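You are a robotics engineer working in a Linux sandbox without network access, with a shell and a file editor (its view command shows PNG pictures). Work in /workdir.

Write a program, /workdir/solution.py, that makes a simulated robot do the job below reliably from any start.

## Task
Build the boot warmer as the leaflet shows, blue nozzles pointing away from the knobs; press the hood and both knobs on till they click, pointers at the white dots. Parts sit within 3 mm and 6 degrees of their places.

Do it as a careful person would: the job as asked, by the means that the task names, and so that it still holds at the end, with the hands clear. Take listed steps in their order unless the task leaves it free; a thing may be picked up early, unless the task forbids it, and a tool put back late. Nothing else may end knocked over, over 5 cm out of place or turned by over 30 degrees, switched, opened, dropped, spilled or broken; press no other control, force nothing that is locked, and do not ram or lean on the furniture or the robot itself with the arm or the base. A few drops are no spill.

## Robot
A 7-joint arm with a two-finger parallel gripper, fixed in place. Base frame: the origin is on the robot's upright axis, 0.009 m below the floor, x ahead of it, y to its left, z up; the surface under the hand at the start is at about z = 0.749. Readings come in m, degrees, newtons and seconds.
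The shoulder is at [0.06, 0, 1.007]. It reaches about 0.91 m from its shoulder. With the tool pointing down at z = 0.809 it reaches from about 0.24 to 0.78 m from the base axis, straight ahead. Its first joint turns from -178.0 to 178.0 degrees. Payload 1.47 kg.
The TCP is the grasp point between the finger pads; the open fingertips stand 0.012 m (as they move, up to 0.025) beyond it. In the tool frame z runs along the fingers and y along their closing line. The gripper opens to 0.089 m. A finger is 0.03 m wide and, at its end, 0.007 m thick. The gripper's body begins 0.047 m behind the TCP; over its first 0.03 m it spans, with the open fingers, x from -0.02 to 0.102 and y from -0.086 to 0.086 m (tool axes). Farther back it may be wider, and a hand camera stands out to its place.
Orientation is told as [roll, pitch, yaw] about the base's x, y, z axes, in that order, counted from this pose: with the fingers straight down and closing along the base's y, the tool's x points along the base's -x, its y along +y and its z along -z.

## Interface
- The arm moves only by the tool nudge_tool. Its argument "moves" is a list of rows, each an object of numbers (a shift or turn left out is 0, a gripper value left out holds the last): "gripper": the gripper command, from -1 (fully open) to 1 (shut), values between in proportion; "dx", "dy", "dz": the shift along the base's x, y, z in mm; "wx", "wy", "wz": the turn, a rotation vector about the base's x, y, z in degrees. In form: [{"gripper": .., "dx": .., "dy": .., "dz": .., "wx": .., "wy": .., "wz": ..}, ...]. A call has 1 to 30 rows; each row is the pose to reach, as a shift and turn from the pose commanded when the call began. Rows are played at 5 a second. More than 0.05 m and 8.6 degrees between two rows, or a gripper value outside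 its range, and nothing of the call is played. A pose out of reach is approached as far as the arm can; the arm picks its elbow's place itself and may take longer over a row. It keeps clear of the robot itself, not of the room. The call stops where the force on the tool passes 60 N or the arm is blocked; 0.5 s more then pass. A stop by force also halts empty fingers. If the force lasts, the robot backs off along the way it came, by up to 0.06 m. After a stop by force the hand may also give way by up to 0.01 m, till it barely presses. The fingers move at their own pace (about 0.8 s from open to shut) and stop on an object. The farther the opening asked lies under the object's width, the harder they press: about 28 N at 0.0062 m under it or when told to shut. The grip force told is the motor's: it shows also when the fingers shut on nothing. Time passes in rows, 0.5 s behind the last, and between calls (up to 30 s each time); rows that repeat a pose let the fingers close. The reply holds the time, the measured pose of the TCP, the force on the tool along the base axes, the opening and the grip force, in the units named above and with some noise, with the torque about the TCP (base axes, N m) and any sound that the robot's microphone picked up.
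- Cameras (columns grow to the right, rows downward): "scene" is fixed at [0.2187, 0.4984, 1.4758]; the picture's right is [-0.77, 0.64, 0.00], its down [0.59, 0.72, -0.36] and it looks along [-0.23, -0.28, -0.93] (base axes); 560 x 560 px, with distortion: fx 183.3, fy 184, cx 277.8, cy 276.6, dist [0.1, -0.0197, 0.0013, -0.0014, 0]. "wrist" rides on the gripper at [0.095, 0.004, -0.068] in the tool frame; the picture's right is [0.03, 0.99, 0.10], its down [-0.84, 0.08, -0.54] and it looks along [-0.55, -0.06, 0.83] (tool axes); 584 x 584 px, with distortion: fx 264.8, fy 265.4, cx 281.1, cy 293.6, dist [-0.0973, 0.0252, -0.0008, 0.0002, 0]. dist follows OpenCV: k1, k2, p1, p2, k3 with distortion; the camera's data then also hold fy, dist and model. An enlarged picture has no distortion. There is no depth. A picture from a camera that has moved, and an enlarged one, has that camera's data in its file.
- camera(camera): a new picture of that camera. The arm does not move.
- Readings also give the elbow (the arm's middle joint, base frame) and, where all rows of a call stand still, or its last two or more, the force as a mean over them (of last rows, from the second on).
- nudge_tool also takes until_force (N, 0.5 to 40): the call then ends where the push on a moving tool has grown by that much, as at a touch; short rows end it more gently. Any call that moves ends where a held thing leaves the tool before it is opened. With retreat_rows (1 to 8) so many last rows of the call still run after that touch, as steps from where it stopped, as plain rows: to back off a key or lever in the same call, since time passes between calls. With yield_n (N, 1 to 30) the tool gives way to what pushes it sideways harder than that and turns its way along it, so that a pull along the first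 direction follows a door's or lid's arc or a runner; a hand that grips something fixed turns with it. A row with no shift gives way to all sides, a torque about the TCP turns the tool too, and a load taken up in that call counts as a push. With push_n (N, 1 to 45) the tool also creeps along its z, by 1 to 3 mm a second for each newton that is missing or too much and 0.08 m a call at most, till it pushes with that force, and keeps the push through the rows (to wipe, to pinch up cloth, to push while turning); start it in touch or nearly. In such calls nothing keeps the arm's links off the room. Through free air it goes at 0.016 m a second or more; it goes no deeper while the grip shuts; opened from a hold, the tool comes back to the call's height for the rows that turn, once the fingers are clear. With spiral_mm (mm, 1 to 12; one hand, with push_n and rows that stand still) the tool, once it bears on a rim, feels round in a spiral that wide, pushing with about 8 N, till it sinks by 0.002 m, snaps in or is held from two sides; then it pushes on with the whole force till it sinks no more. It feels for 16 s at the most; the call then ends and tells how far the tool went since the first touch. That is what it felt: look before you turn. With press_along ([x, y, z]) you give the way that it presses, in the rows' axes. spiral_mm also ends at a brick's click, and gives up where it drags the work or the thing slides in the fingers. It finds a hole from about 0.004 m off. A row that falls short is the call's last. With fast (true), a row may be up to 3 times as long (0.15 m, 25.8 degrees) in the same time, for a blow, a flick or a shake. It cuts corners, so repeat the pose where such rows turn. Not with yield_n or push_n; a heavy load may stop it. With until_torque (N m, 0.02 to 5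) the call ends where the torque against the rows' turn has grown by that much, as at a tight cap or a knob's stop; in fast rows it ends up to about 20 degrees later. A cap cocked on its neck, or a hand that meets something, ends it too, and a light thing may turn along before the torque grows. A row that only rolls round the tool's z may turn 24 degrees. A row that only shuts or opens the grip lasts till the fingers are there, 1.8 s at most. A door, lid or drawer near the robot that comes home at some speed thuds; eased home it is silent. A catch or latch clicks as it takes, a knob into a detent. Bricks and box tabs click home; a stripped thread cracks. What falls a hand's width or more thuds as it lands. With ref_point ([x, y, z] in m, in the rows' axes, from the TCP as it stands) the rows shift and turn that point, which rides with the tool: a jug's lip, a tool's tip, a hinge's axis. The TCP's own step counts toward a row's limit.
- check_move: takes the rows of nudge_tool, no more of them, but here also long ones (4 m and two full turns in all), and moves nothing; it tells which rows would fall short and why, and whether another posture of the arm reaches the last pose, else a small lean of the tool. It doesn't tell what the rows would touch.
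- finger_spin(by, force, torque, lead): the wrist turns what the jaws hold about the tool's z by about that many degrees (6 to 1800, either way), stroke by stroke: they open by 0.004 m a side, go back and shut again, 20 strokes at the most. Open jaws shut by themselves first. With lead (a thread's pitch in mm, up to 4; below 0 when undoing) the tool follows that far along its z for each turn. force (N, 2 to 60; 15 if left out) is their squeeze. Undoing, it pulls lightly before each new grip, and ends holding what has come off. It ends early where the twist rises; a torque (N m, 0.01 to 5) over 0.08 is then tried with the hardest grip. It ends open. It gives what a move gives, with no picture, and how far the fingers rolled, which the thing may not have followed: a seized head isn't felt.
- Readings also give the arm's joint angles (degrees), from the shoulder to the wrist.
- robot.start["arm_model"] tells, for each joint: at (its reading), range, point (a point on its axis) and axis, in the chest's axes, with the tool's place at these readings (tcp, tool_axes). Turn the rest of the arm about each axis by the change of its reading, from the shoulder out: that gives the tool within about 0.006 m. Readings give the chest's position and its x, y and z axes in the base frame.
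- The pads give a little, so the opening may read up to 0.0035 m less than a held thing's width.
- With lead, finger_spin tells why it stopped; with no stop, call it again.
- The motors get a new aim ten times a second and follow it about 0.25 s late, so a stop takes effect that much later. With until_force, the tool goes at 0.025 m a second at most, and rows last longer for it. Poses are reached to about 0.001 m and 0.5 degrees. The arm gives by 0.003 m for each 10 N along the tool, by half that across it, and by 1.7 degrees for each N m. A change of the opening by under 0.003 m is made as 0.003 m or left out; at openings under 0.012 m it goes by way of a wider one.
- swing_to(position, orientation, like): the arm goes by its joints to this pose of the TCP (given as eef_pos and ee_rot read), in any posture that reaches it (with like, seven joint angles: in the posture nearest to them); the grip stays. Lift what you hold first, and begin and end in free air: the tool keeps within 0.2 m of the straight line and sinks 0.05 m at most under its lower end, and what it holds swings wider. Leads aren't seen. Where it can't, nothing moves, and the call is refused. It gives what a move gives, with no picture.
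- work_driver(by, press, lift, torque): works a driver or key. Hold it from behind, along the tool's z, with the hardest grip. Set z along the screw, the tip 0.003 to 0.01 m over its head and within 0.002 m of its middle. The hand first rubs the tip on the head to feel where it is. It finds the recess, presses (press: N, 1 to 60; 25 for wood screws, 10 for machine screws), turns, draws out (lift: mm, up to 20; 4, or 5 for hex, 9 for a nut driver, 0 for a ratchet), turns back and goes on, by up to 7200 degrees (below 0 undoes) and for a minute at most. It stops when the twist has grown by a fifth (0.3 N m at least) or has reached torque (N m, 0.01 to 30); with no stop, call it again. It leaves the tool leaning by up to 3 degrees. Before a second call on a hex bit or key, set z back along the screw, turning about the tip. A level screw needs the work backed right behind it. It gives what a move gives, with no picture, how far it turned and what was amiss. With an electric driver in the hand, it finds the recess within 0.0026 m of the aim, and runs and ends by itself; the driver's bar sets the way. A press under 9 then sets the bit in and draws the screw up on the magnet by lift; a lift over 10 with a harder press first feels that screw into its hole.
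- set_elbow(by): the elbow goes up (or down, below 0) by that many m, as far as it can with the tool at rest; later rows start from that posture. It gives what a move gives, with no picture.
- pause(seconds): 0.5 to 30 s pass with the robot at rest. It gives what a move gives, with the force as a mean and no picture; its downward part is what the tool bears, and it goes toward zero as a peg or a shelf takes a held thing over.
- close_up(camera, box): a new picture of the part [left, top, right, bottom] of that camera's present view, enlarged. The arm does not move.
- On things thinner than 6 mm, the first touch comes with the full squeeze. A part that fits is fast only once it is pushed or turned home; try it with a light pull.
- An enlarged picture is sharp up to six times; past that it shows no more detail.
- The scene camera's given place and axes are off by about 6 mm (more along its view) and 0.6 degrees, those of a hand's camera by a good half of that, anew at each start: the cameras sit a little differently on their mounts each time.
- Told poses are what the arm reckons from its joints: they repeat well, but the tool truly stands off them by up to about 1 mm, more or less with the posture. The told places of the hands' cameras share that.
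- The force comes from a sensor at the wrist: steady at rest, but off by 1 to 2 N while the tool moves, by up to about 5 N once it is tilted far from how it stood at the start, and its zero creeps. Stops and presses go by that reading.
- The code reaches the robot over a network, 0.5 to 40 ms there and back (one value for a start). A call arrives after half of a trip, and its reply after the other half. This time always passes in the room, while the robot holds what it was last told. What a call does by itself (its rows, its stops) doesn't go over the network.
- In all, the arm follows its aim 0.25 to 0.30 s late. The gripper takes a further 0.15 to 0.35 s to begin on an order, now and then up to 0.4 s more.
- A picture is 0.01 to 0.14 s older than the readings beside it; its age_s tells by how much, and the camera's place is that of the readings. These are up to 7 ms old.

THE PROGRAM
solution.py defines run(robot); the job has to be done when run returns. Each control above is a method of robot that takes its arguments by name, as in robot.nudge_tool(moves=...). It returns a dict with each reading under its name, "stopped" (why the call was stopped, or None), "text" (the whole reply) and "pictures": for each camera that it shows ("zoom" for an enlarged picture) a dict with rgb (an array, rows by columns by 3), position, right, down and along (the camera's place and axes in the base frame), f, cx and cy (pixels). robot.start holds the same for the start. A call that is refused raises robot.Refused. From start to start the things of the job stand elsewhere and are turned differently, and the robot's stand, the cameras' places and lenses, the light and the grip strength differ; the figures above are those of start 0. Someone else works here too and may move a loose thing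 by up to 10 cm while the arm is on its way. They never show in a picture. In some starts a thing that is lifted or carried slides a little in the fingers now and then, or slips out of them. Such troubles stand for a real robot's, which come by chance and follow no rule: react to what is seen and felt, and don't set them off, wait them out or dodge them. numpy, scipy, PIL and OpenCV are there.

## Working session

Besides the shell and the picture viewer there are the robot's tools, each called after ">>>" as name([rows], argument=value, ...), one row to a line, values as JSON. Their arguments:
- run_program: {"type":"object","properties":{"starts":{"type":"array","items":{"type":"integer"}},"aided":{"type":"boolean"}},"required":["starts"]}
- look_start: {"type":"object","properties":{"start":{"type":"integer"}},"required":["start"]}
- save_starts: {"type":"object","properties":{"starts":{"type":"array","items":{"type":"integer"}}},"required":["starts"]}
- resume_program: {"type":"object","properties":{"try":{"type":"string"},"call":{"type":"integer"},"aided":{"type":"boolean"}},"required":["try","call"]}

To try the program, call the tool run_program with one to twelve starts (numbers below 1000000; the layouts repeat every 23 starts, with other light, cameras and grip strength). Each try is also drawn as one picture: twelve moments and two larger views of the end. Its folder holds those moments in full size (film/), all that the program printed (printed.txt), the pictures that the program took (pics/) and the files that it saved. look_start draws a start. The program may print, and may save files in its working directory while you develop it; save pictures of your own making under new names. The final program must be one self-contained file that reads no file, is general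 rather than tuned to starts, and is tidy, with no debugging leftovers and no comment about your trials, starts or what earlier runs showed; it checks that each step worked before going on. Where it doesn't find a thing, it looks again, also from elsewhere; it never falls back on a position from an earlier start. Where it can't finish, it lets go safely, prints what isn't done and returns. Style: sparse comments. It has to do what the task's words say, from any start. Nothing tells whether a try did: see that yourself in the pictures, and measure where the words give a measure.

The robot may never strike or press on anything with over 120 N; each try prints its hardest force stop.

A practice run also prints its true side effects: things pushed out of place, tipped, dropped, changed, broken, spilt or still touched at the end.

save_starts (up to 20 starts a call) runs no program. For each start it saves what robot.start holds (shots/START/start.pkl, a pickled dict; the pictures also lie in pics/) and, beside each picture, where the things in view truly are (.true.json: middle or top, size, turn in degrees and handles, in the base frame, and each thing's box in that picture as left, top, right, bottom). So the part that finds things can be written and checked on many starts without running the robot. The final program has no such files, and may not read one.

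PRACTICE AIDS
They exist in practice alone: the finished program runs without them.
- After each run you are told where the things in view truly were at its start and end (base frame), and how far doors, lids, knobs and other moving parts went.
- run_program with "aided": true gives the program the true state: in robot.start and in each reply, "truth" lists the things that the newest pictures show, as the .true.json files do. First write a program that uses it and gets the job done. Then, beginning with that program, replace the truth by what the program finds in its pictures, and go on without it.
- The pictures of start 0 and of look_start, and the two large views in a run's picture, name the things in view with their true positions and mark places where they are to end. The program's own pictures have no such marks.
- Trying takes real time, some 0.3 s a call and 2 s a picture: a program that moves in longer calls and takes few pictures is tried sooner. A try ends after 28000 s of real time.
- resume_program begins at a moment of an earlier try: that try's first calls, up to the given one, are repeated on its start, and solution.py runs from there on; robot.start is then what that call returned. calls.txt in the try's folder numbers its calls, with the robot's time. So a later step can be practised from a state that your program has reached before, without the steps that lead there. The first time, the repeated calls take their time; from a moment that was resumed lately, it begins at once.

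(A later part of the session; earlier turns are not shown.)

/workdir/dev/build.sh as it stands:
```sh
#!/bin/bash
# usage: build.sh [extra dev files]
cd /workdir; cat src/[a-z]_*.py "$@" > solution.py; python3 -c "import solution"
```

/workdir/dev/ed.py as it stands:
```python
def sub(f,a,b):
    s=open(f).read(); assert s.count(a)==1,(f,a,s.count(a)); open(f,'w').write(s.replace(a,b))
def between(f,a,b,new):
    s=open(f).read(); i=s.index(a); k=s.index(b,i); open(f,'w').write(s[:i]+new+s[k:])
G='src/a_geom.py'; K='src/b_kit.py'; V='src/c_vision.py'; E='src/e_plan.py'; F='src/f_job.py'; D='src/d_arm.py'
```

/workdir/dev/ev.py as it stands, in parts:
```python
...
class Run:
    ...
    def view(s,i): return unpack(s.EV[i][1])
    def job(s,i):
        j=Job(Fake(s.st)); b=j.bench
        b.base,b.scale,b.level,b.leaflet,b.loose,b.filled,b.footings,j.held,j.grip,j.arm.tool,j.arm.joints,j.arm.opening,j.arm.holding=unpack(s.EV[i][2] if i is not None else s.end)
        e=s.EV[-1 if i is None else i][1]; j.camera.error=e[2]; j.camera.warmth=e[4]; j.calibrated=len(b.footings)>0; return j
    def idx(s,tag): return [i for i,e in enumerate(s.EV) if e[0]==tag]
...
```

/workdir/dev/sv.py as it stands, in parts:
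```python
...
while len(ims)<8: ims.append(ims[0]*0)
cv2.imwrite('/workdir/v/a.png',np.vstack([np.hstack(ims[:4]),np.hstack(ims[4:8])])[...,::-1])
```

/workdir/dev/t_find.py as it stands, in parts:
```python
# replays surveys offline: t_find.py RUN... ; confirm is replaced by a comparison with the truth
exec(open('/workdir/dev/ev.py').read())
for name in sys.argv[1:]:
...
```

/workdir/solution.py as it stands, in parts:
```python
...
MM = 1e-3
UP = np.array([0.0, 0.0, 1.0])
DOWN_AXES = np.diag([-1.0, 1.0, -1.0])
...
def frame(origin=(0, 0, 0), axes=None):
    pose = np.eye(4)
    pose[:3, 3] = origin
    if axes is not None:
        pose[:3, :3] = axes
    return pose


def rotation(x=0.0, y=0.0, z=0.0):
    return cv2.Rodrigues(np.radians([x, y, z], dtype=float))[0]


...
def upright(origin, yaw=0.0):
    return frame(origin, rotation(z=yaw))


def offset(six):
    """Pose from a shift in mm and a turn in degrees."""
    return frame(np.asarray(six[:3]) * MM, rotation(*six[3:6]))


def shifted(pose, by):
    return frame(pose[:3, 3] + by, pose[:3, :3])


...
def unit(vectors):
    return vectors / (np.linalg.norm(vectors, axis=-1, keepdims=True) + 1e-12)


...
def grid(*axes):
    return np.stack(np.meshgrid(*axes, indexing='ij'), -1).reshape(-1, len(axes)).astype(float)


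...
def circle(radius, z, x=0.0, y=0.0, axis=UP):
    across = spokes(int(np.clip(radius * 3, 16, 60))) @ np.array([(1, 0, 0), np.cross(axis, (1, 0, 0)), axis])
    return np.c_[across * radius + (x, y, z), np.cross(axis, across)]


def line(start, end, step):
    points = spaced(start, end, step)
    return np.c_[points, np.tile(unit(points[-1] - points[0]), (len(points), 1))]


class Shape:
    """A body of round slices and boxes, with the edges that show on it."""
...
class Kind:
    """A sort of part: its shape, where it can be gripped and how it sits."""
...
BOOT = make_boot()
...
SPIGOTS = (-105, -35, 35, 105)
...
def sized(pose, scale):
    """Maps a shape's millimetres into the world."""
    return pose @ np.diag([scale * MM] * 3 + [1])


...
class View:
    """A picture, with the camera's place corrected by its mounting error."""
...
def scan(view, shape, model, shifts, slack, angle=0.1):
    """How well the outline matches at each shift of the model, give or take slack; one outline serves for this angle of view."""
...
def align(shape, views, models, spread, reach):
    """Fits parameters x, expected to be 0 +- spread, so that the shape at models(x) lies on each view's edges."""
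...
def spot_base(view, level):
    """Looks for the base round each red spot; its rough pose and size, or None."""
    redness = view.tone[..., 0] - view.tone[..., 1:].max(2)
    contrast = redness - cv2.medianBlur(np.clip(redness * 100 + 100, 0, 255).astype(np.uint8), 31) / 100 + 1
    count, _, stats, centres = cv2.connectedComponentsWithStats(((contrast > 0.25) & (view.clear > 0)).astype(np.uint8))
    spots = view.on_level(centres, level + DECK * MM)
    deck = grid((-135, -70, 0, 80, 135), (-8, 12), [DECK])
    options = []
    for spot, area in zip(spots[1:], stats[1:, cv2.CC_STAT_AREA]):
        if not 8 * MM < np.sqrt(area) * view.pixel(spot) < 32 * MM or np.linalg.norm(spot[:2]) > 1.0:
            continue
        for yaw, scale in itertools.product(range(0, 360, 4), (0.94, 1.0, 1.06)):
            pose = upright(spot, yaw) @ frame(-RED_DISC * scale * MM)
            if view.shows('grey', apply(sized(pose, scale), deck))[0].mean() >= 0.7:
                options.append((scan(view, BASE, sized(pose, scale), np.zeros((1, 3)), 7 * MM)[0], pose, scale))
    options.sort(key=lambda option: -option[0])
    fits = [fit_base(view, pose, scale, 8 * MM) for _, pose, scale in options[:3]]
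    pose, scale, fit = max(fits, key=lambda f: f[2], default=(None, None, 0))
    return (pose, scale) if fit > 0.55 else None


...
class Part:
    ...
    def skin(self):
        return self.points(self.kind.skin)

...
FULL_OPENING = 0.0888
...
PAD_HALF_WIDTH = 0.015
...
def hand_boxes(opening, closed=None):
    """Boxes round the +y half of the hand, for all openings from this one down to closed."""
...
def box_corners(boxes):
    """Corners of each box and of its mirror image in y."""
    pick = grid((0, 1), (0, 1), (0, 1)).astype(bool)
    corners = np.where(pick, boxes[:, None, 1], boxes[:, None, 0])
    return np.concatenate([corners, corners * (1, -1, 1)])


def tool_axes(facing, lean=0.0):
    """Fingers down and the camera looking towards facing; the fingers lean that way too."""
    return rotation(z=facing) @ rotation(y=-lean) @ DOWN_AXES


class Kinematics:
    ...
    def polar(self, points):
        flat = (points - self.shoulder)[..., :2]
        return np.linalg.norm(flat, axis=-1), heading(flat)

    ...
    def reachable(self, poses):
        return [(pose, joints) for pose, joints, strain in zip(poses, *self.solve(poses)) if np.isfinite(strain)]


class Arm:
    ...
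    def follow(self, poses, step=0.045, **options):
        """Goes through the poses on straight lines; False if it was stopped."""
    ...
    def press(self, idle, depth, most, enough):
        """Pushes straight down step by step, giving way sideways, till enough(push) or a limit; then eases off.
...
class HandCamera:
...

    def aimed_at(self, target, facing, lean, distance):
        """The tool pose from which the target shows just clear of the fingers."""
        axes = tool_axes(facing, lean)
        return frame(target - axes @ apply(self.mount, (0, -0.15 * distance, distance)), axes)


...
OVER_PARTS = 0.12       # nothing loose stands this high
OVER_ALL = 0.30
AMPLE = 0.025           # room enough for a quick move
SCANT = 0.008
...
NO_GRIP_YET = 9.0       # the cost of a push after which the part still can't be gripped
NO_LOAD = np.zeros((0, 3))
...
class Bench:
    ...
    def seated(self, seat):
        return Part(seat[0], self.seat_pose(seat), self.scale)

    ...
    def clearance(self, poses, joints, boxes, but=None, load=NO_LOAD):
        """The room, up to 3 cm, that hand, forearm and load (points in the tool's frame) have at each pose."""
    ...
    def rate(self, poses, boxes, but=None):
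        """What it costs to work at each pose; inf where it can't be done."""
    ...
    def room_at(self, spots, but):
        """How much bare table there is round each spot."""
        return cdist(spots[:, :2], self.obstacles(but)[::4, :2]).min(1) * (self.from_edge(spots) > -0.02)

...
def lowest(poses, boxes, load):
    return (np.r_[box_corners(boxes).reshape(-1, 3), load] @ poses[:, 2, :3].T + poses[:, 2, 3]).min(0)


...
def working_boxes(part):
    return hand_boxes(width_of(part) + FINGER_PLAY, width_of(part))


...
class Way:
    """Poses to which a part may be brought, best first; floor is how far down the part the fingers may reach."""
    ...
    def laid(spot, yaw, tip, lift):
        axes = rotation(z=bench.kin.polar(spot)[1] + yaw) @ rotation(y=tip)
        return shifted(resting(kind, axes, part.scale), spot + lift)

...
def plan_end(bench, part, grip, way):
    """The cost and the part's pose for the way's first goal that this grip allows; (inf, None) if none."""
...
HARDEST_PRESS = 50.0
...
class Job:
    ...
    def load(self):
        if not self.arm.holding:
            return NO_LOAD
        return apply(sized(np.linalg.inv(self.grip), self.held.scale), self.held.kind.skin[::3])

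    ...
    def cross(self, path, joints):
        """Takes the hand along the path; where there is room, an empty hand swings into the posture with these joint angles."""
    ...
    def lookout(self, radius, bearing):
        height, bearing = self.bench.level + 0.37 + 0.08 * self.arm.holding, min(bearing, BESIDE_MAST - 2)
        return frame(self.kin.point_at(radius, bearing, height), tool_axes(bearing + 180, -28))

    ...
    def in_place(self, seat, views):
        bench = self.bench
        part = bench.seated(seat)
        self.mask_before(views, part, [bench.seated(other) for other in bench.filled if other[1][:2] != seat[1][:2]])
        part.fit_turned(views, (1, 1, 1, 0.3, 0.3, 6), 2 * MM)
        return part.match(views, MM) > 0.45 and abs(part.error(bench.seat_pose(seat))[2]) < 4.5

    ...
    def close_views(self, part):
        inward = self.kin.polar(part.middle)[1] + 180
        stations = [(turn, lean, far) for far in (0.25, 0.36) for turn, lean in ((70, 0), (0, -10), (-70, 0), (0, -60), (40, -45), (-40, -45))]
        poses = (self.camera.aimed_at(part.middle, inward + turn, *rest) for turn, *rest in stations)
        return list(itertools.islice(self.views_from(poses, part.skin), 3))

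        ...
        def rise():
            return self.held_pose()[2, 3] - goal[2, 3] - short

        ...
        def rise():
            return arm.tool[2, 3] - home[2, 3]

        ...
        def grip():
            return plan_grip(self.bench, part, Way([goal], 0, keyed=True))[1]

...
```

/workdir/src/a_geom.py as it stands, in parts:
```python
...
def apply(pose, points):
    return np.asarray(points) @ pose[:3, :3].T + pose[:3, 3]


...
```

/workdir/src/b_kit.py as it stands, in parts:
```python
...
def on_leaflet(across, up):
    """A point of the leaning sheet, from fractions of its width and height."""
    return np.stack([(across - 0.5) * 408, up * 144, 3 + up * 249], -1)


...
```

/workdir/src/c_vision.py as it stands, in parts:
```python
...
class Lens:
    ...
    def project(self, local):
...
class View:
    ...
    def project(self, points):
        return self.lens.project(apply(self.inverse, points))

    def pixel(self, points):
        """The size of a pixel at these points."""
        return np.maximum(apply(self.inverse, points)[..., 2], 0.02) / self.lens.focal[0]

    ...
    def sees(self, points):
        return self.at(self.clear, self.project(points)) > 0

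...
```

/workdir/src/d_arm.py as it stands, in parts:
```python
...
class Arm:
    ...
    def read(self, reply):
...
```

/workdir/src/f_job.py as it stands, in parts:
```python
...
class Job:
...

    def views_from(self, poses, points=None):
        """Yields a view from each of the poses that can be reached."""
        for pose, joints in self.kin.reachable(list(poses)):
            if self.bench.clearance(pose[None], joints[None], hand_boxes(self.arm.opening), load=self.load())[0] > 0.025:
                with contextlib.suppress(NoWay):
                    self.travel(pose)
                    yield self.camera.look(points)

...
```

```bash
cd /workdir && awk 'length>120{print FILENAME":"FNR": "$0}' src/*.py | sed 's/^src\///; s/_[a-z]*\.py//'; cat > /tmp/a.py <<'E'
exec(open('/workdir/dev/ev.py').read())
ims=[]; W,H=300,210
u,w=np.meshgrid(np.linspace(0,1,W),np.linspace(1,0,H)); P=on_leaflet(u,w)
for d in sorted(glob.glob('/workdir/runs/0[23]*/ev.pkl')):
    name=d.split('/')[-2]
    if int(name.split('start')[1])<104 or name=='030_start110': continue
    R=Run(name); j=R.job(None); L=j.bench.leaflet
    if L is None: print(name,'none'); continue
    pts=apply(L,P); V=[R.view(i) for i in R.idx('views_from')[:13] if R.EV[i][1][1].get('dist') is not None]
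    v=max(V,key=lambda v:v.sees(pts[::10,::10]).mean()/v.pixel(pts[100,150])**.3)
    im=cv2.remap(v.rgb,v.project(pts).astype(np.float32),None,cv2.INTER_CUBIC); cv2.putText(im,name[-3:],(250,16),0,.6,(255,0,0),2); ims.append(im)
print(len(ims)); ims+=[ims[0]*0]*(-len(ims)%6)
cv2.imwrite('/workdir/v/a.png',np.vstack([np.hstack(ims[i:i+6]) for i in range(0,len(ims),6)])[...,::-1])
E
python /tmp/a.py
```

```text
b:113:     return Kind(name, colour, profile, [circle(*p) for p in profile] + pointer, (0, 16.4), 0, 12, keyed=True, clicks=True)
b:163: BOSSES = [(x, 42, 14.6, 74) for x in SPIGOTS] + [(-105, -42, 24, 68), (-28, -42, 16, 70), (48, -42, 3, 68), (113, -42, 3, 68)]
b:174:         edges += [line((*a, z), (*b, z), 5.0)[2:-2] for a, b in zip(corners, np.roll(corners, 1, 0)) for z in (1.5, 53.4)]
b:197:     panel = [(0.657, 0.04, 0.943, 0.04), (0.657, 0.267, 0.943, 0.267), (0.657, 0.04, 0.657, 0.267), (0.943, 0.04, 0.943, 0.267)]
b:198:     return Shape([], [line(on_leaflet(*r[:2]), on_leaflet(*r[2:]), step) for group, step in ((rules, 16), (panel, 6)) for r in group])
c:73:         flat = cv2.undistortPoints(np.array(pixels, float)[:, None], np.array([[fx, 0, cx], [0, fy, cy], [0, 0, 1]]), self.lens.dist)
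c:113:         """A shape's visible edge points, with their pixels, their normals and the length of edge that each stands for."""
c:141:     """How well the outline matches at each shift of the model, give or take slack; one outline serves for this angle of view."""
c:340:             x = align(self.kind.shape, views, lambda x: [sized(pivot @ offset(x) @ local, self.scale)] * len(views), spread, reach)
c:353:         scores = np.array([sum(scan(view, self.kind.shape, sized(pose, self.scale), shifts, MM) for view in views) for pose in poses])
c:372:         ridge = np.mean([np.roll(white - np.maximum(np.roll(white, 8), np.roll(white, -8)), i) for i in range(-2, 3)], 0)
c:442:                     total[share > 0] += scan(view, kind.shape, sized(pose, scale), likely[good][share > 0], 3 * MM, angle)
d:123:         return joints, np.where((miss < 1e-3) & (spare > 0) & (abs(joints[:, [2, 4]]) < (50, 115)).all(1), strain, np.inf)
d:142:         self.tool = frame(reply['eef_pos'], Rotation.from_euler('xyz', reply['ee_rot'], degrees=True).as_matrix() @ DOWN_AXES)
d:223:             self.read(self.robot.swing_to(position=pose[:3, 3].tolist(), orientation=angles.tolist(), like=joints.tolist()))
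d:255:         return View(picture, self.error, apply(self.arm.tool, box_corners(hand_boxes(self.arm.opening)[:6])), self.warmth)
e:52:         return [part for part in self.loose if part.trapped or (abs(apply(inverse, part.skin)[:, :2]) < (135, 72)).all(1).any()]
e:77:         boxes = (boxes + np.array([[-3 * MM], [3 * MM]]) * (np.arange(len(boxes)) > 1)[:, None, None]).astype(np.float32)
e:133:             merit = ends[:, 2, 3] - 0.5 * self.kin.polar(ends[:, :3, 3])[0] + 2 * room - 0.02 * strain[2::3] - 0.006 * len(path)
e:139:         options = sorted(itertools.product(np.arange(OVER_PARTS, 0.46, 0.035), spans), key=lambda option: option[0] + spans[option[1]])
e:155:         """The room that a swing by the joints has; none where it dips or bulges so far that the robot picks another way."""
e:162:         leaving_mast = np.logical_and.accumulate((room <= SCANT) & (lowest(poses, boxes, NO_LOAD) > self.level + OVER_ALL))
e:166:         """The path brought as far down as ample room allows, so that a load has not far to fall; ends lie before and behind it."""
e:184:         """Poses that lift the hand above this height and into this span of radii, and the last joint angles; or None."""
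e:191:         corners = [corner for corner, _ in self.kin.reachable([shifted(end, rise * share * UP) for share in (1, 0.7, 0.4)])]
e:207:         """Where a load is best raised: on a clear, level line from start, far from the table's edge and near its goal."""
e:280:             pinched = ((abs(bulge[:, 0] - x[:, None]) < PAD_HALF_WIDTH + 2 * MM) & (bulge[:, 2] - z[:, None] < tip + 2 * MM)).any(1)
e:282:             for i in {fits[np.argmin(cost[fits] + 2 * MM / room[fits] - shy * room[fits])] for shy in (4, 120) if len(fits)}:
e:318:                  Way([laid(spot, *attitude, lift) for lift in lifts for attitude in attitudes for spot in spots], -10 * MM, bent)]
e:323:         costs = np.array([(bench.rate(laid(*place, 0) @ grips, working_boxes(part), part) + onward).min() for place in places])
e:330:         return next((cost for way in standing for cost in plan_end(bench, part, grip, way)[:1] if cost < np.inf), NO_GRIP_YET)
e:367:         total = costs + bench.rate(goal @ puts.reshape(-1, 4, 4), boxes, part).reshape(len(puts), -1).min(1)[which.ravel()]
e:405:                 options.append((after + 0.3 * costs.min() + 0.08 * step + 30 * (0.04 - room), starts[costs.argmin()], by))
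e:414:     leans = [outward @ rotation(x=x, y=y) @ outward.T for x, y in ((0, 0), (0, -25), (0, -50), (0, 20), (25, 0), (-25, 0))]
e:425:     poses = np.reshape([shifted(pose, aside * np.cross(UP, way)) for aside in (0, 0.008, -0.008) for pose in poses], (-1, 4, 4))
e:426:     costs = bench.rate(poses, boxes) + 3 * (1 + poses[:, 2, 2]) + 50 * (lowest(poses, fingers, NO_LOAD) - skin[:, 2].min())
f:49:         """Takes the hand along the path; where there is room, an empty hand swings into the posture with these joint angles."""
f:67:             if self.bench.clearance(pose[None], joints[None], hand_boxes(self.arm.opening), load=self.load())[0] > 0.025:
f:96:         stations = ([self.lookout(r + 0.04 * (variation + out), bearing + side * b) for out in range(3)] for r, b in ring)
f:99:             self.arm.follow([shifted(self.arm.tool, 0.04 * (UP + unit(self.kin.shoulder - self.arm.tool[:3, 3])))], 0.005, until_force=6)
f:135:         x = align(shape, views, models, np.r_[10, 10, 12 * doubt, 3, np.array([4, 4, 4, 8, 0.5, 0.5, 0.5]) * doubt], reach)
f:170:             if column in sound or self.in_place(seat, views) or self.in_place(seat, self.close_views(bench.seated(seat))):
f:245:         stations = [(turn, lean, far) for far in (0.25, 0.36) for turn, lean in ((70, 0), (0, -10), (-70, 0), (0, -60), (40, -45), (-40, -45))]
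f:282:             return part.tilt // 20 * (-1 if part.restaged else 1) + 20 * part.pose[2, 3] + self.kin.polar(part.middle)[0]
f:320:                 bench.loose, bench.filled = bench.loose + [other], [seat for seat in bench.filled if seat != seats[other]]
f:387:         hooked = self.held.kind is BOOT and fall > 0.002 and abs(self.grip[1, 1]) > 0.4     # a finger lies under its mouth
f:388:         roomy = hooked and np.isfinite(self.bench.rate(arm.tool[None], hand_boxes(FULL_OPENING, arm.opening), self.held)[0])
f:402:             guess = Part(part.kind, pads @ offset((x, 0, z, 0, tip, 0)) @ in_pads @ upright(-sunk * MM * UP, spin), part.scale)
f:545:         poses = np.array([frame(goal[:3, 3] + above, tool_axes(*way)) for way in grid(np.arange(0, 360, 15), (0, -12, -24))])
f:560:         push = arm.press(idle, rise() + 0.003, HARDEST_PRESS, lambda push: arm.clicked if kind.clicks else push > 8 and rise() < 0.3 * MM)
f:628:         if bench.room_at(under[None], part)[0] < 0.04 or np.isinf(bench.rate(shifted(arm.tool, under - foot)[None], boxes)[0]):
24
```

View /workdir/v/a.png

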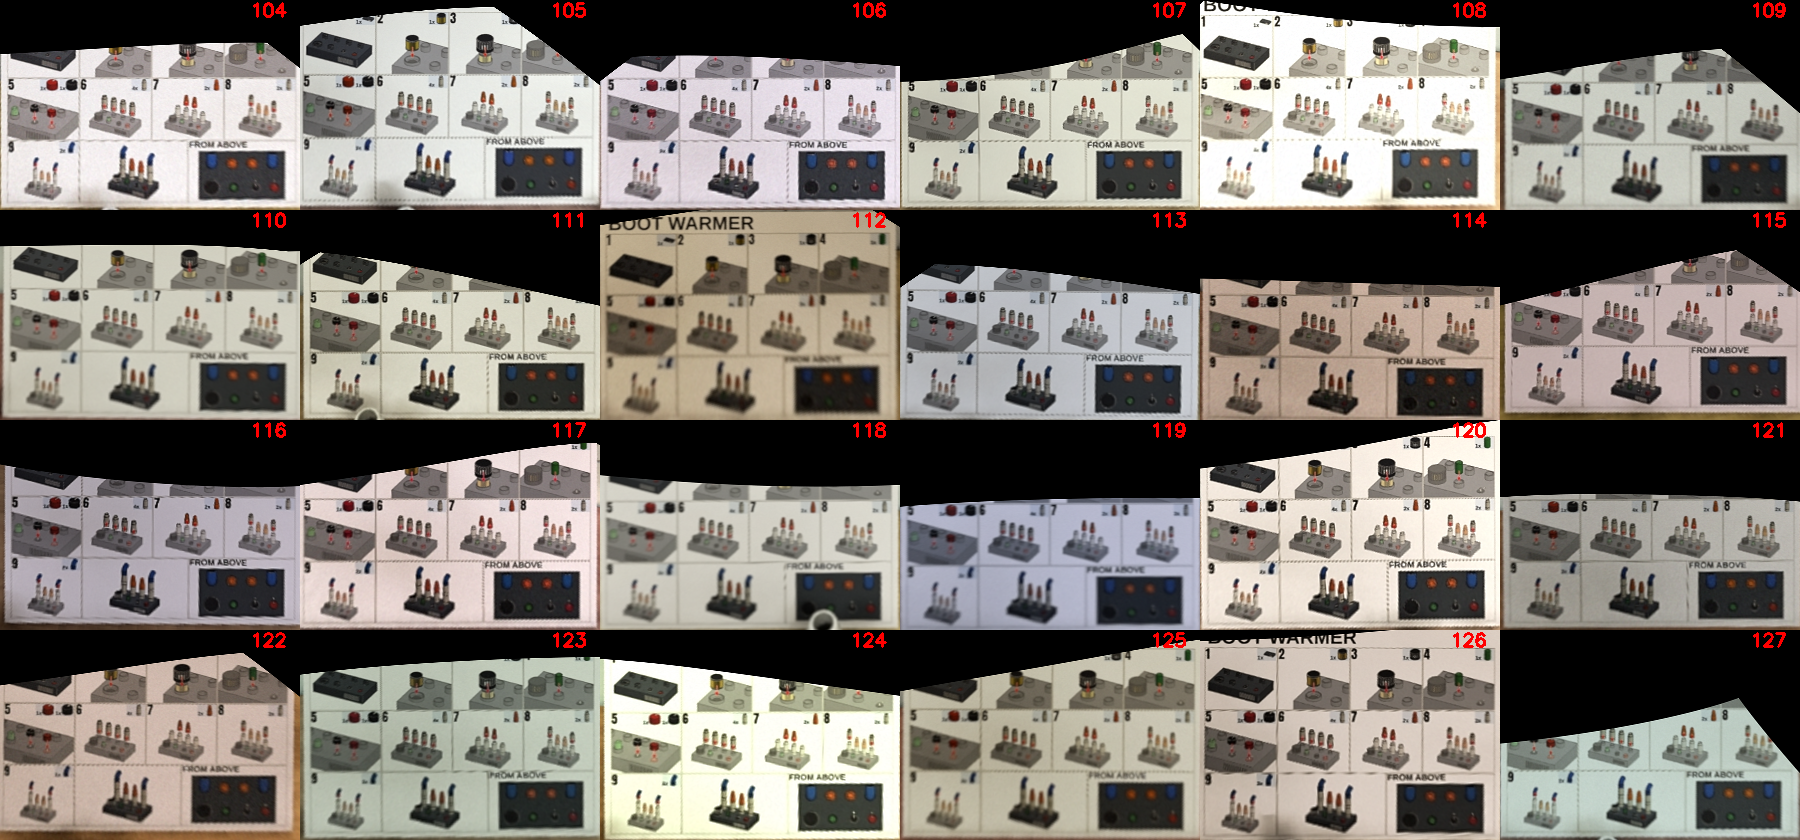

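```bash
cd /workdir && rm -rf dev/src_bak2 && cp -r src dev/src_bak2 && cat > /tmp/w.py <<'E'
import glob
N={
('b',113):'''    edges = [circle(*pair) for pair in profile] + pointer
    return Kind(name, colour, profile, edges, (0, 16.4), 0, 12, keyed=True, clicks=True)''',
('b',163):'''BOSSES = ([(x, 42, 14.6, 74) for x in SPIGOTS]
          + [(-105, -42, 24, 68), (-28, -42, 16, 70), (48, -42, 3, 68), (113, -42, 3, 68)])''',
('b',174):'''        sides = zip(corners, np.roll(corners, 1, 0))
        edges += [line((*a, z), (*b, z), 5.0)[2:-2] for a, b in sides for z in (1.5, 53.4)]''',
('b',197):'''    panel = [(0.657, up, 0.943, up) for up in (0.04, 0.267)] + [(x, 0.04, x, 0.267) for x in (0.657, 0.943)]''',
('b',198):'''    return Shape([], [line(on_leaflet(*rule[:2]), on_leaflet(*rule[2:]), step)
                      for group, step in ((rules, 16), (panel, 6)) for rule in group])''',
('c',73):'''        matrix = np.array([[fx, 0, cx], [0, fy, cy], [0, 0, 1]])
        flat = cv2.undistortPoints(np.array(pixels, float)[:, None], matrix, self.lens.dist)''',
('c',113):'''        """A shape's visible edge points, with their pixels, their normals and each one's length of edge."""''',
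('c',141):'''    """How well the outline matches at each shift, give or take slack; one outline serves for this angle of view."""''',
('c',340):'''            x = align(self.kind.shape, views, lambda x: [sized(pivot @ offset(x) @ local, self.scale)] * len(views),
                      spread, reach)''',
('c',353):'''        scores = np.array([sum(scan(view, self.kind.shape, sized(pose, self.scale), shifts, MM) for view in views)
                           for pose in poses])''',
('c',372):'''        contrast = white - np.maximum(np.roll(white, 8), np.roll(white, -8))
        ridge = np.mean([np.roll(contrast, i) for i in range(-2, 3)], 0)''',
('c',442):'''                    shifts = likely[good][share > 0]
                    total[share > 0] += scan(view, kind.shape, sized(pose, scale), shifts, 3 * MM, angle)''',
('d',123):'''        reached = (miss < 1e-3) & (spare > 0) & (abs(joints[:, [2, 4]]) < (50, 115)).all(1)
        return joints, np.where(reached, strain, np.inf)''',
('d',142):'''        turn = Rotation.from_euler('xyz', reply['ee_rot'], degrees=True).as_matrix()
        self.tool = frame(reply['eef_pos'], turn @ DOWN_AXES)''',
('d',223):'''            self.read(self.robot.swing_to(position=pose[:3, 3].tolist(), orientation=angles.tolist(),
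                                          like=joints.tolist()))''',
('d',255):'''        hand = apply(self.arm.tool, box_corners(hand_boxes(self.arm.opening)[:6]))
        return View(picture, self.error, hand, self.warmth)''',
('e',52):'''        return [part for part in self.loose
                if part.trapped or (abs(apply(inverse, part.skin)[:, :2]) < (135, 72)).all(1).any()]''',
('e',77):'''        boxes = np.r_[boxes[:2], boxes[2:] + [[-3 * MM], [3 * MM]]].astype(np.float32)''',
('e',133):'''            radius = self.kin.polar(ends[:, :3, 3])[0]
            merit = ends[:, 2, 3] - 0.5 * radius + 2 * room - 0.02 * strain[2::3] - 0.006 * len(path)''',
('e',139):'''        heights = np.arange(OVER_PARTS, 0.46, 0.035)
        options = sorted(itertools.product(heights, spans), key=lambda option: option[0] + spans[option[1]])''',
('e',155):'''        """The room that a swing by the joints has; none where it strays so far that the robot picks another way."""''',
('e',162):'''        aloft = lowest(poses, boxes, NO_LOAD) > self.level + OVER_ALL
        leaving_mast = np.logical_and.accumulate((room <= SCANT) & aloft)''',
('e',166):'''        """The path brought as far down as ample room allows; ends are the poses before and behind it."""''',
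('e',184):'''        """Poses that lift the hand above this height into this span of radii, and the last joint angles; or None."""''',
('e',191):'''        raised = [shifted(end, rise * share * UP) for share in (1, 0.7, 0.4)]
        corners = [corner for corner, _ in self.kin.reachable(raised)]''',
('e',207):'''        """Where a load is best raised: on a clear, level line from start, off the table's edge and near its goal."""''',
('e',280):'''            under_pad = abs(bulge[:, 0] - x[:, None]) < PAD_HALF_WIDTH + 2 * MM
            pinched = (under_pad & (bulge[:, 2] - z[:, None] < tip + 2 * MM)).any(1)''',
('e',282):'''            total = cost[fits] + 2 * MM / room[fits]
            for i in {fits[np.argmin(total - shy * room[fits])] for shy in (4, 120) if len(fits)}:''',
('e',317):'''    tipped = [laid(spot, *attitude, lift) for lift in lifts for attitude in attitudes for spot in spots]''',
('e',318):'''    standing += [Way([laid(spot, yaw, 0, 0) for spot in spots for yaw in yaws], 0, bent), Way(tipped, -10 * MM, bent)]''',
('e',323):'''        costs = [(bench.rate(laid(*place, 0) @ grips, working_boxes(part), part) + onward).min() for place in places]''',
('e',330):'''        costs = (plan_end(bench, part, grip, way)[0] for way in standing)
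        return next(filter(np.isfinite, costs), NO_GRIP_YET)''',
('e',367):'''        placing = bench.rate(goal @ puts.reshape(-1, 4, 4), boxes, part).reshape(len(puts), -1).min(1)
        total = costs + placing[which.ravel()]''',
('e',405):'''                cost = after + 0.3 * costs.min() + 0.08 * step + 30 * (0.04 - room)
                options.append((cost, starts[costs.argmin()], by))''',
('e',414):'''    leans = [outward @ rotation(x=x, y=y) @ outward.T
             for x, y in ((0, 0), (0, -25), (0, -50), (0, 20), (25, 0), (-25, 0))]''',
('e',425):'''    asides = np.outer((0, 0.008, -0.008), np.cross(UP, way))
    poses = np.reshape([shifted(pose, aside) for aside in asides for pose in poses], (-1, 4, 4))''',
('e',426):'''    heights = lowest(poses, fingers, NO_LOAD) - skin[:, 2].min()
    costs = bench.rate(poses, boxes) + 3 * (1 + poses[:, 2, 2]) + 50 * heights''',
('f',49):'''        """Takes the hand along the path; where there is room, an empty hand swings to these joint angles."""''',
('f',67):'''            room = self.bench.clearance(pose[None], joints[None], hand_boxes(self.arm.opening), load=self.load())[0]
            if room > AMPLE:''',
('f',96):'''        stations = ([self.lookout(radius + 0.04 * (variation + out), bearing + side * angle) for out in range(3)]
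                    for radius, angle in ring)''',
('f',99):'''            inward = unit(self.kin.shoulder - self.arm.tool[:3, 3])
            self.arm.follow([shifted(self.arm.tool, 0.04 * (UP + inward))], 0.005, until_force=6)''',
('f',135):'''        spread = np.r_[10, 10, 12 * doubt, 3, np.array([4, 4, 4, 8, 0.5, 0.5, 0.5]) * doubt]
        x = align(shape, views, models, spread, reach)''',
('f',169):'''            column, part = seat[1][:2], bench.seated(seat)''',
('f',170):'''            if column in sound or self.in_place(seat, views) or self.in_place(seat, self.close_views(part)):''',
('f',245):'''        sides = ((70, 0), (0, -10), (-70, 0), (0, -60), (40, -45), (-40, -45))
        stations = [(turn, lean, far) for far in (0.25, 0.36) for turn, lean in sides]''',
('f',282):'''            fallen = part.tilt // 20 * (-1 if part.restaged else 1)
            return fallen + 20 * part.pose[2, 3] + self.kin.polar(part.middle)[0]''',
('f',320):'''                bench.loose = bench.loose + [other]
                bench.filled = [seat for seat in bench.filled if seat != seats[other]]''',
('f',387):'''        hooked = self.held.kind is BOOT and fall > 0.002 and abs(self.grip[1, 1]) > 0.4    # a finger is under its mouth''',
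('f',388):'''        wide = hand_boxes(FULL_OPENING, arm.opening)
        roomy = hooked and np.isfinite(self.bench.rate(arm.tool[None], wide, self.held)[0])''',
('f',402):'''            pose = pads @ offset((x, 0, z, 0, tip, 0)) @ in_pads @ upright(-sunk * MM * UP, spin)
            guess = Part(part.kind, pose, part.scale)''',
('f',545):'''        attitudes = grid(np.arange(0, 360, 15), (0, -12, -24))
        poses = np.array([frame(goal[:3, 3] + above, tool_axes(*attitude)) for attitude in attitudes])''',
('f',560):'''        push = arm.press(idle, rise() + 0.003, HARDEST_PRESS,
                         lambda push: arm.clicked if kind.clicks else push > 8 and rise() < 0.3 * MM)''',
('f',628):'''        crowded = bench.room_at(under[None], part)[0] < 0.04
        if crowded or np.isinf(bench.rate(shifted(arm.tool, under - foot)[None], boxes)[0]):''',
}
for f in glob.glob('/workdir/src/*.py'):
    L=open(f).read().split('\n'); k=f.split('/')[-1][0]
    for (a,n),new in N.items():
        if a==k:
            if len(L[n-1])<=120: print('short:',L[n-1])
            L[n-1]=new
    open(f,'w').write('\n'.join(L).replace("count, _, stats, centres =","_, _, stats, centres ="))
E
python /tmp/w.py; dev/build.sh; awk 'length>120{print FNR": "$0}' solution.py; export OMP_NUM_THREADS=1 OPENBLAS_NUM_THREADS=1
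python - <<'E'
# undefined names
import symtable,builtins
s=open('/workdir/solution.py').read(); top=symtable.symtable(s,'s','exec'); G={x.get_name() for x in top.get_symbols() if x.is_assigned() or x.is_imported() or x.is_namespace()}
def w(t):
    for x in t.get_symbols():
        if x.is_global() and x.is_referenced() and x.get_name() not in G and not hasattr(builtins,x.get_name()): print('undefined',t.get_name(),x.get_name())
        if t.get_type()=='function' and x.is_local() and x.get_name() in G: print('shadow',t.get_name(),x.get_name())
    for c in t.get_children(): w(c)
w(top)
E
(python dev/t_dry.py 74 81 87 101 > /tmp/d1.txt 2>&1; python dev/t_find.py 031_start125:0,4 >> /tmp/d1.txt 2>&1) & timeout 200 python dev/t_fall.py 22 9; wait; cat /tmp/d1.txt; grep -n '#' solution.py | grep -v -- '----'
```

```text
short:     standing += [Way([laid(spot, yaw, 0, 0) for spot in spots for yaw in yaws], 0, bent),
short:             column = seat[1][:2]
shadow rotation x
shadow rotation y
shadow rotation z
shadow wrap angle
shadow spaced step
shadow lathe r
shadow lathe z
shadow elbow angle
shadow circle z
shadow circle x
shadow circle y
shadow line step
shadow genexpr r
shadow make_knob x
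shadow make_boot y
shadow make_boot z
shadow make_boot r
shadow assembly x
shadow assembly z
shadow assembly y
shadow assembly r
shadow assembly top
shadow make_leaflet x
shadow make_leaflet step
shadow on_level z
shadow scan angle
shadow align x
shadow align step
shadow misses x
shadow disc step
shadow slide x
shadow fit_base x
shadow lambda x
shadow model x
shadow lambda x
shadow fit x
shadow lambda x
shadow sightings angle
shadow point_at z
shadow forward angle
shadow solve step
shadow follow step
shadow move step
shadow press step
shadow aimed_at distance
shadow seat_pose seat
shadow seated seat
shadow parts seat
shadow has_room_for x
shadow has_room_for y
shadow has_room_for z
shadow genexpr top
shadow column_tops seat
shadow places step
shadow obstacles z
shadow way_out step
shadow lowered z
shadow ascent top
shadow ascent step
shadow behind_pipes x
shadow holds_on x
shadow holds_on z
shadow ways seat
shadow best_way seat
shadow plan_shove step
shadow pushing_poses z
shadow pushing_poses x
shadow pushing_poses y
shadow travel top
shadow genexpr angle
shadow adopt_base x
shadow models x
shadow review seat
shadow in_place seat
shadow locate_parts seat
shadow strays seat
shadow seat_for seat
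shadow lambda seat
shadow neighbour_of seat
shadow fitted x
shadow fitted z
shadow measure_seat seat
shadow measure_seat x
shadow lambda x
shadow deliver seat
shadow place seat
shadow secure seat
shadow turn_on_seat angle
shadow genexpr step
shadow genexpr seat
shadow advance seat
shadow run seat
m0L67 pi5 tilt90 r0.43 b52 ax161 gap7: pi2.8 1s
m2L78 pi6 tilt90 r0.64 b44 ax133 gap1: 1s
m2L85 pi5 tilt90 r0.50 b-12 ax9 gap2: pi>0.7 7s
m2L71 pi8 tilt90 r0.41 b2 ax121 gap1: pi1.6 1s
m0L87 bo13 tilt61 r0.76 b-1 ax126 gap4: 5s
m1L60 pi5 tilt90 r0.64 b-23 ax160 gap3: pi>1.6 7s
m2L74 pi5 tilt90 r0.45 b13 ax-174 gap3: bo>0.7 PUSH 20s
m2L99 ho1 tilt90 r0.60 b69 ax-121 gap3: ho1.4 1s
m2L86 bo14 tilt92 r0.55 b48 ax-137 gap1: pi>0.3 pi>0.6 bo>1.4 59s
74 L5 15 bo>0.7 21s
81 L12 15 gl1.4 bo>0.5 21s
87 L18 15 gl1.9 bo1.4 19s
101 L9 15 bo2.1 bo>0.9 19s
031_start125 0 n 12 missing 0 false [] 19s
031_start125 4 n 7 missing 0 false [] glove: glove: 0.68+ glove: glove: 0.61+ 14s
183:        self.sunk = sunk      # how deep it stands in its socket; below 0, how far it may slide home by itself
184:        self.entry = entry    # height of its foot where it meets its seat
185:        self.keyed = keyed    # its +y has to point along the base's +y
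237:# The leaflet's steps; each is a list of (kind, seat on the base).
251:# Round things on the deck: x, y, outer radius, top.
300:# How far a fit may shift (mm) and turn (degrees) a part.
339:        self.hand = hand        # corners of the boxes that block the view
340:        self.warmth = warmth    # red over blue of the table top
732:    glare *= kind is not TIMER      # only its colour tells it from the heat knob
769:FINGER_PLAY = 0.011     # opening beyond a part's width, to take it or let it go
773:EYE = np.array([0.095, 0.004, -0.068])  # about where the camera sits on the tool
774:MAST = np.array([-0.10, 0.17, 0.0])     # the post on the robot's own stand
775:BESIDE_MAST = 98.0                      # how far the first joint may turn towards it
903:        self.pops = 0           # how often a catch was heard to come open
1035:OVER_PARTS = 0.12       # nothing loose stands this high
1037:AMPLE = 0.025           # room enough for a quick move
1039:LIFT = 0.03             # how far a part is raised before it is carried
1040:HOVER = 0.028           # from a held part's foot to its seat while both are measured
1041:STAND_OFF = 0.06        # from a grip to where the hand looks at the part
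1043:STEEP = 0.45            # the fingers should point down by at least this much
1044:NO_GRIP_YET = 9.0       # the cost of a push after which the part still can't be gripped
1058:        self.footings = []      # where things have stood; the table spans at least these
1478:AWKWARD = 5.5           # from this cost on, a part is rather set down and gripped anew
1480:SURE = 0.6              # from this match on, a part's place in the fingers is trusted
1481:ASKEW = 4.5             # from this tilt on, a part counts as jammed on its seat
1493:        self.grip = None        # the tool's pose in the held part's frame
1494:        self.misses = 0         # vain approaches to the seat with this grip
1495:        self.doubted = set()    # seats whose part once showed poorly in the fingers
1496:        self.pressed = set()    # seats whose parts were heard or felt to go home
1869:        hooked = self.held.kind is BOOT and fall > 0.002 and abs(self.grip[1, 1]) > 0.4    # a finger is under its mouth
1955:            return      # it has moved in the fingers, so the way to the seat is planned again
2109:            part.pose = frame(apply(arm.tool, fingertip(arm.opening) * UP), DOWN_AXES)      # at worst, it dangles
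```

```bash
cd /workdir && python - <<'E'
exec(open('dev/ed.py').read())
sub(D,"def aimed_at(self, target, facing, lean, distance):","def aimed_at(self, target, facing, lean, far):")
sub(D,"(0, -0.15 * distance, distance)","(0, -0.15 * far, far)")
E
dev/build.sh; cp solution.py dev/final_v1.py; md5sum solution.py; grep -n "truth\|open(\|pickle" solution.py
```

```text
a156bdf37ae5738decc005f89132cb04  solution.py
```

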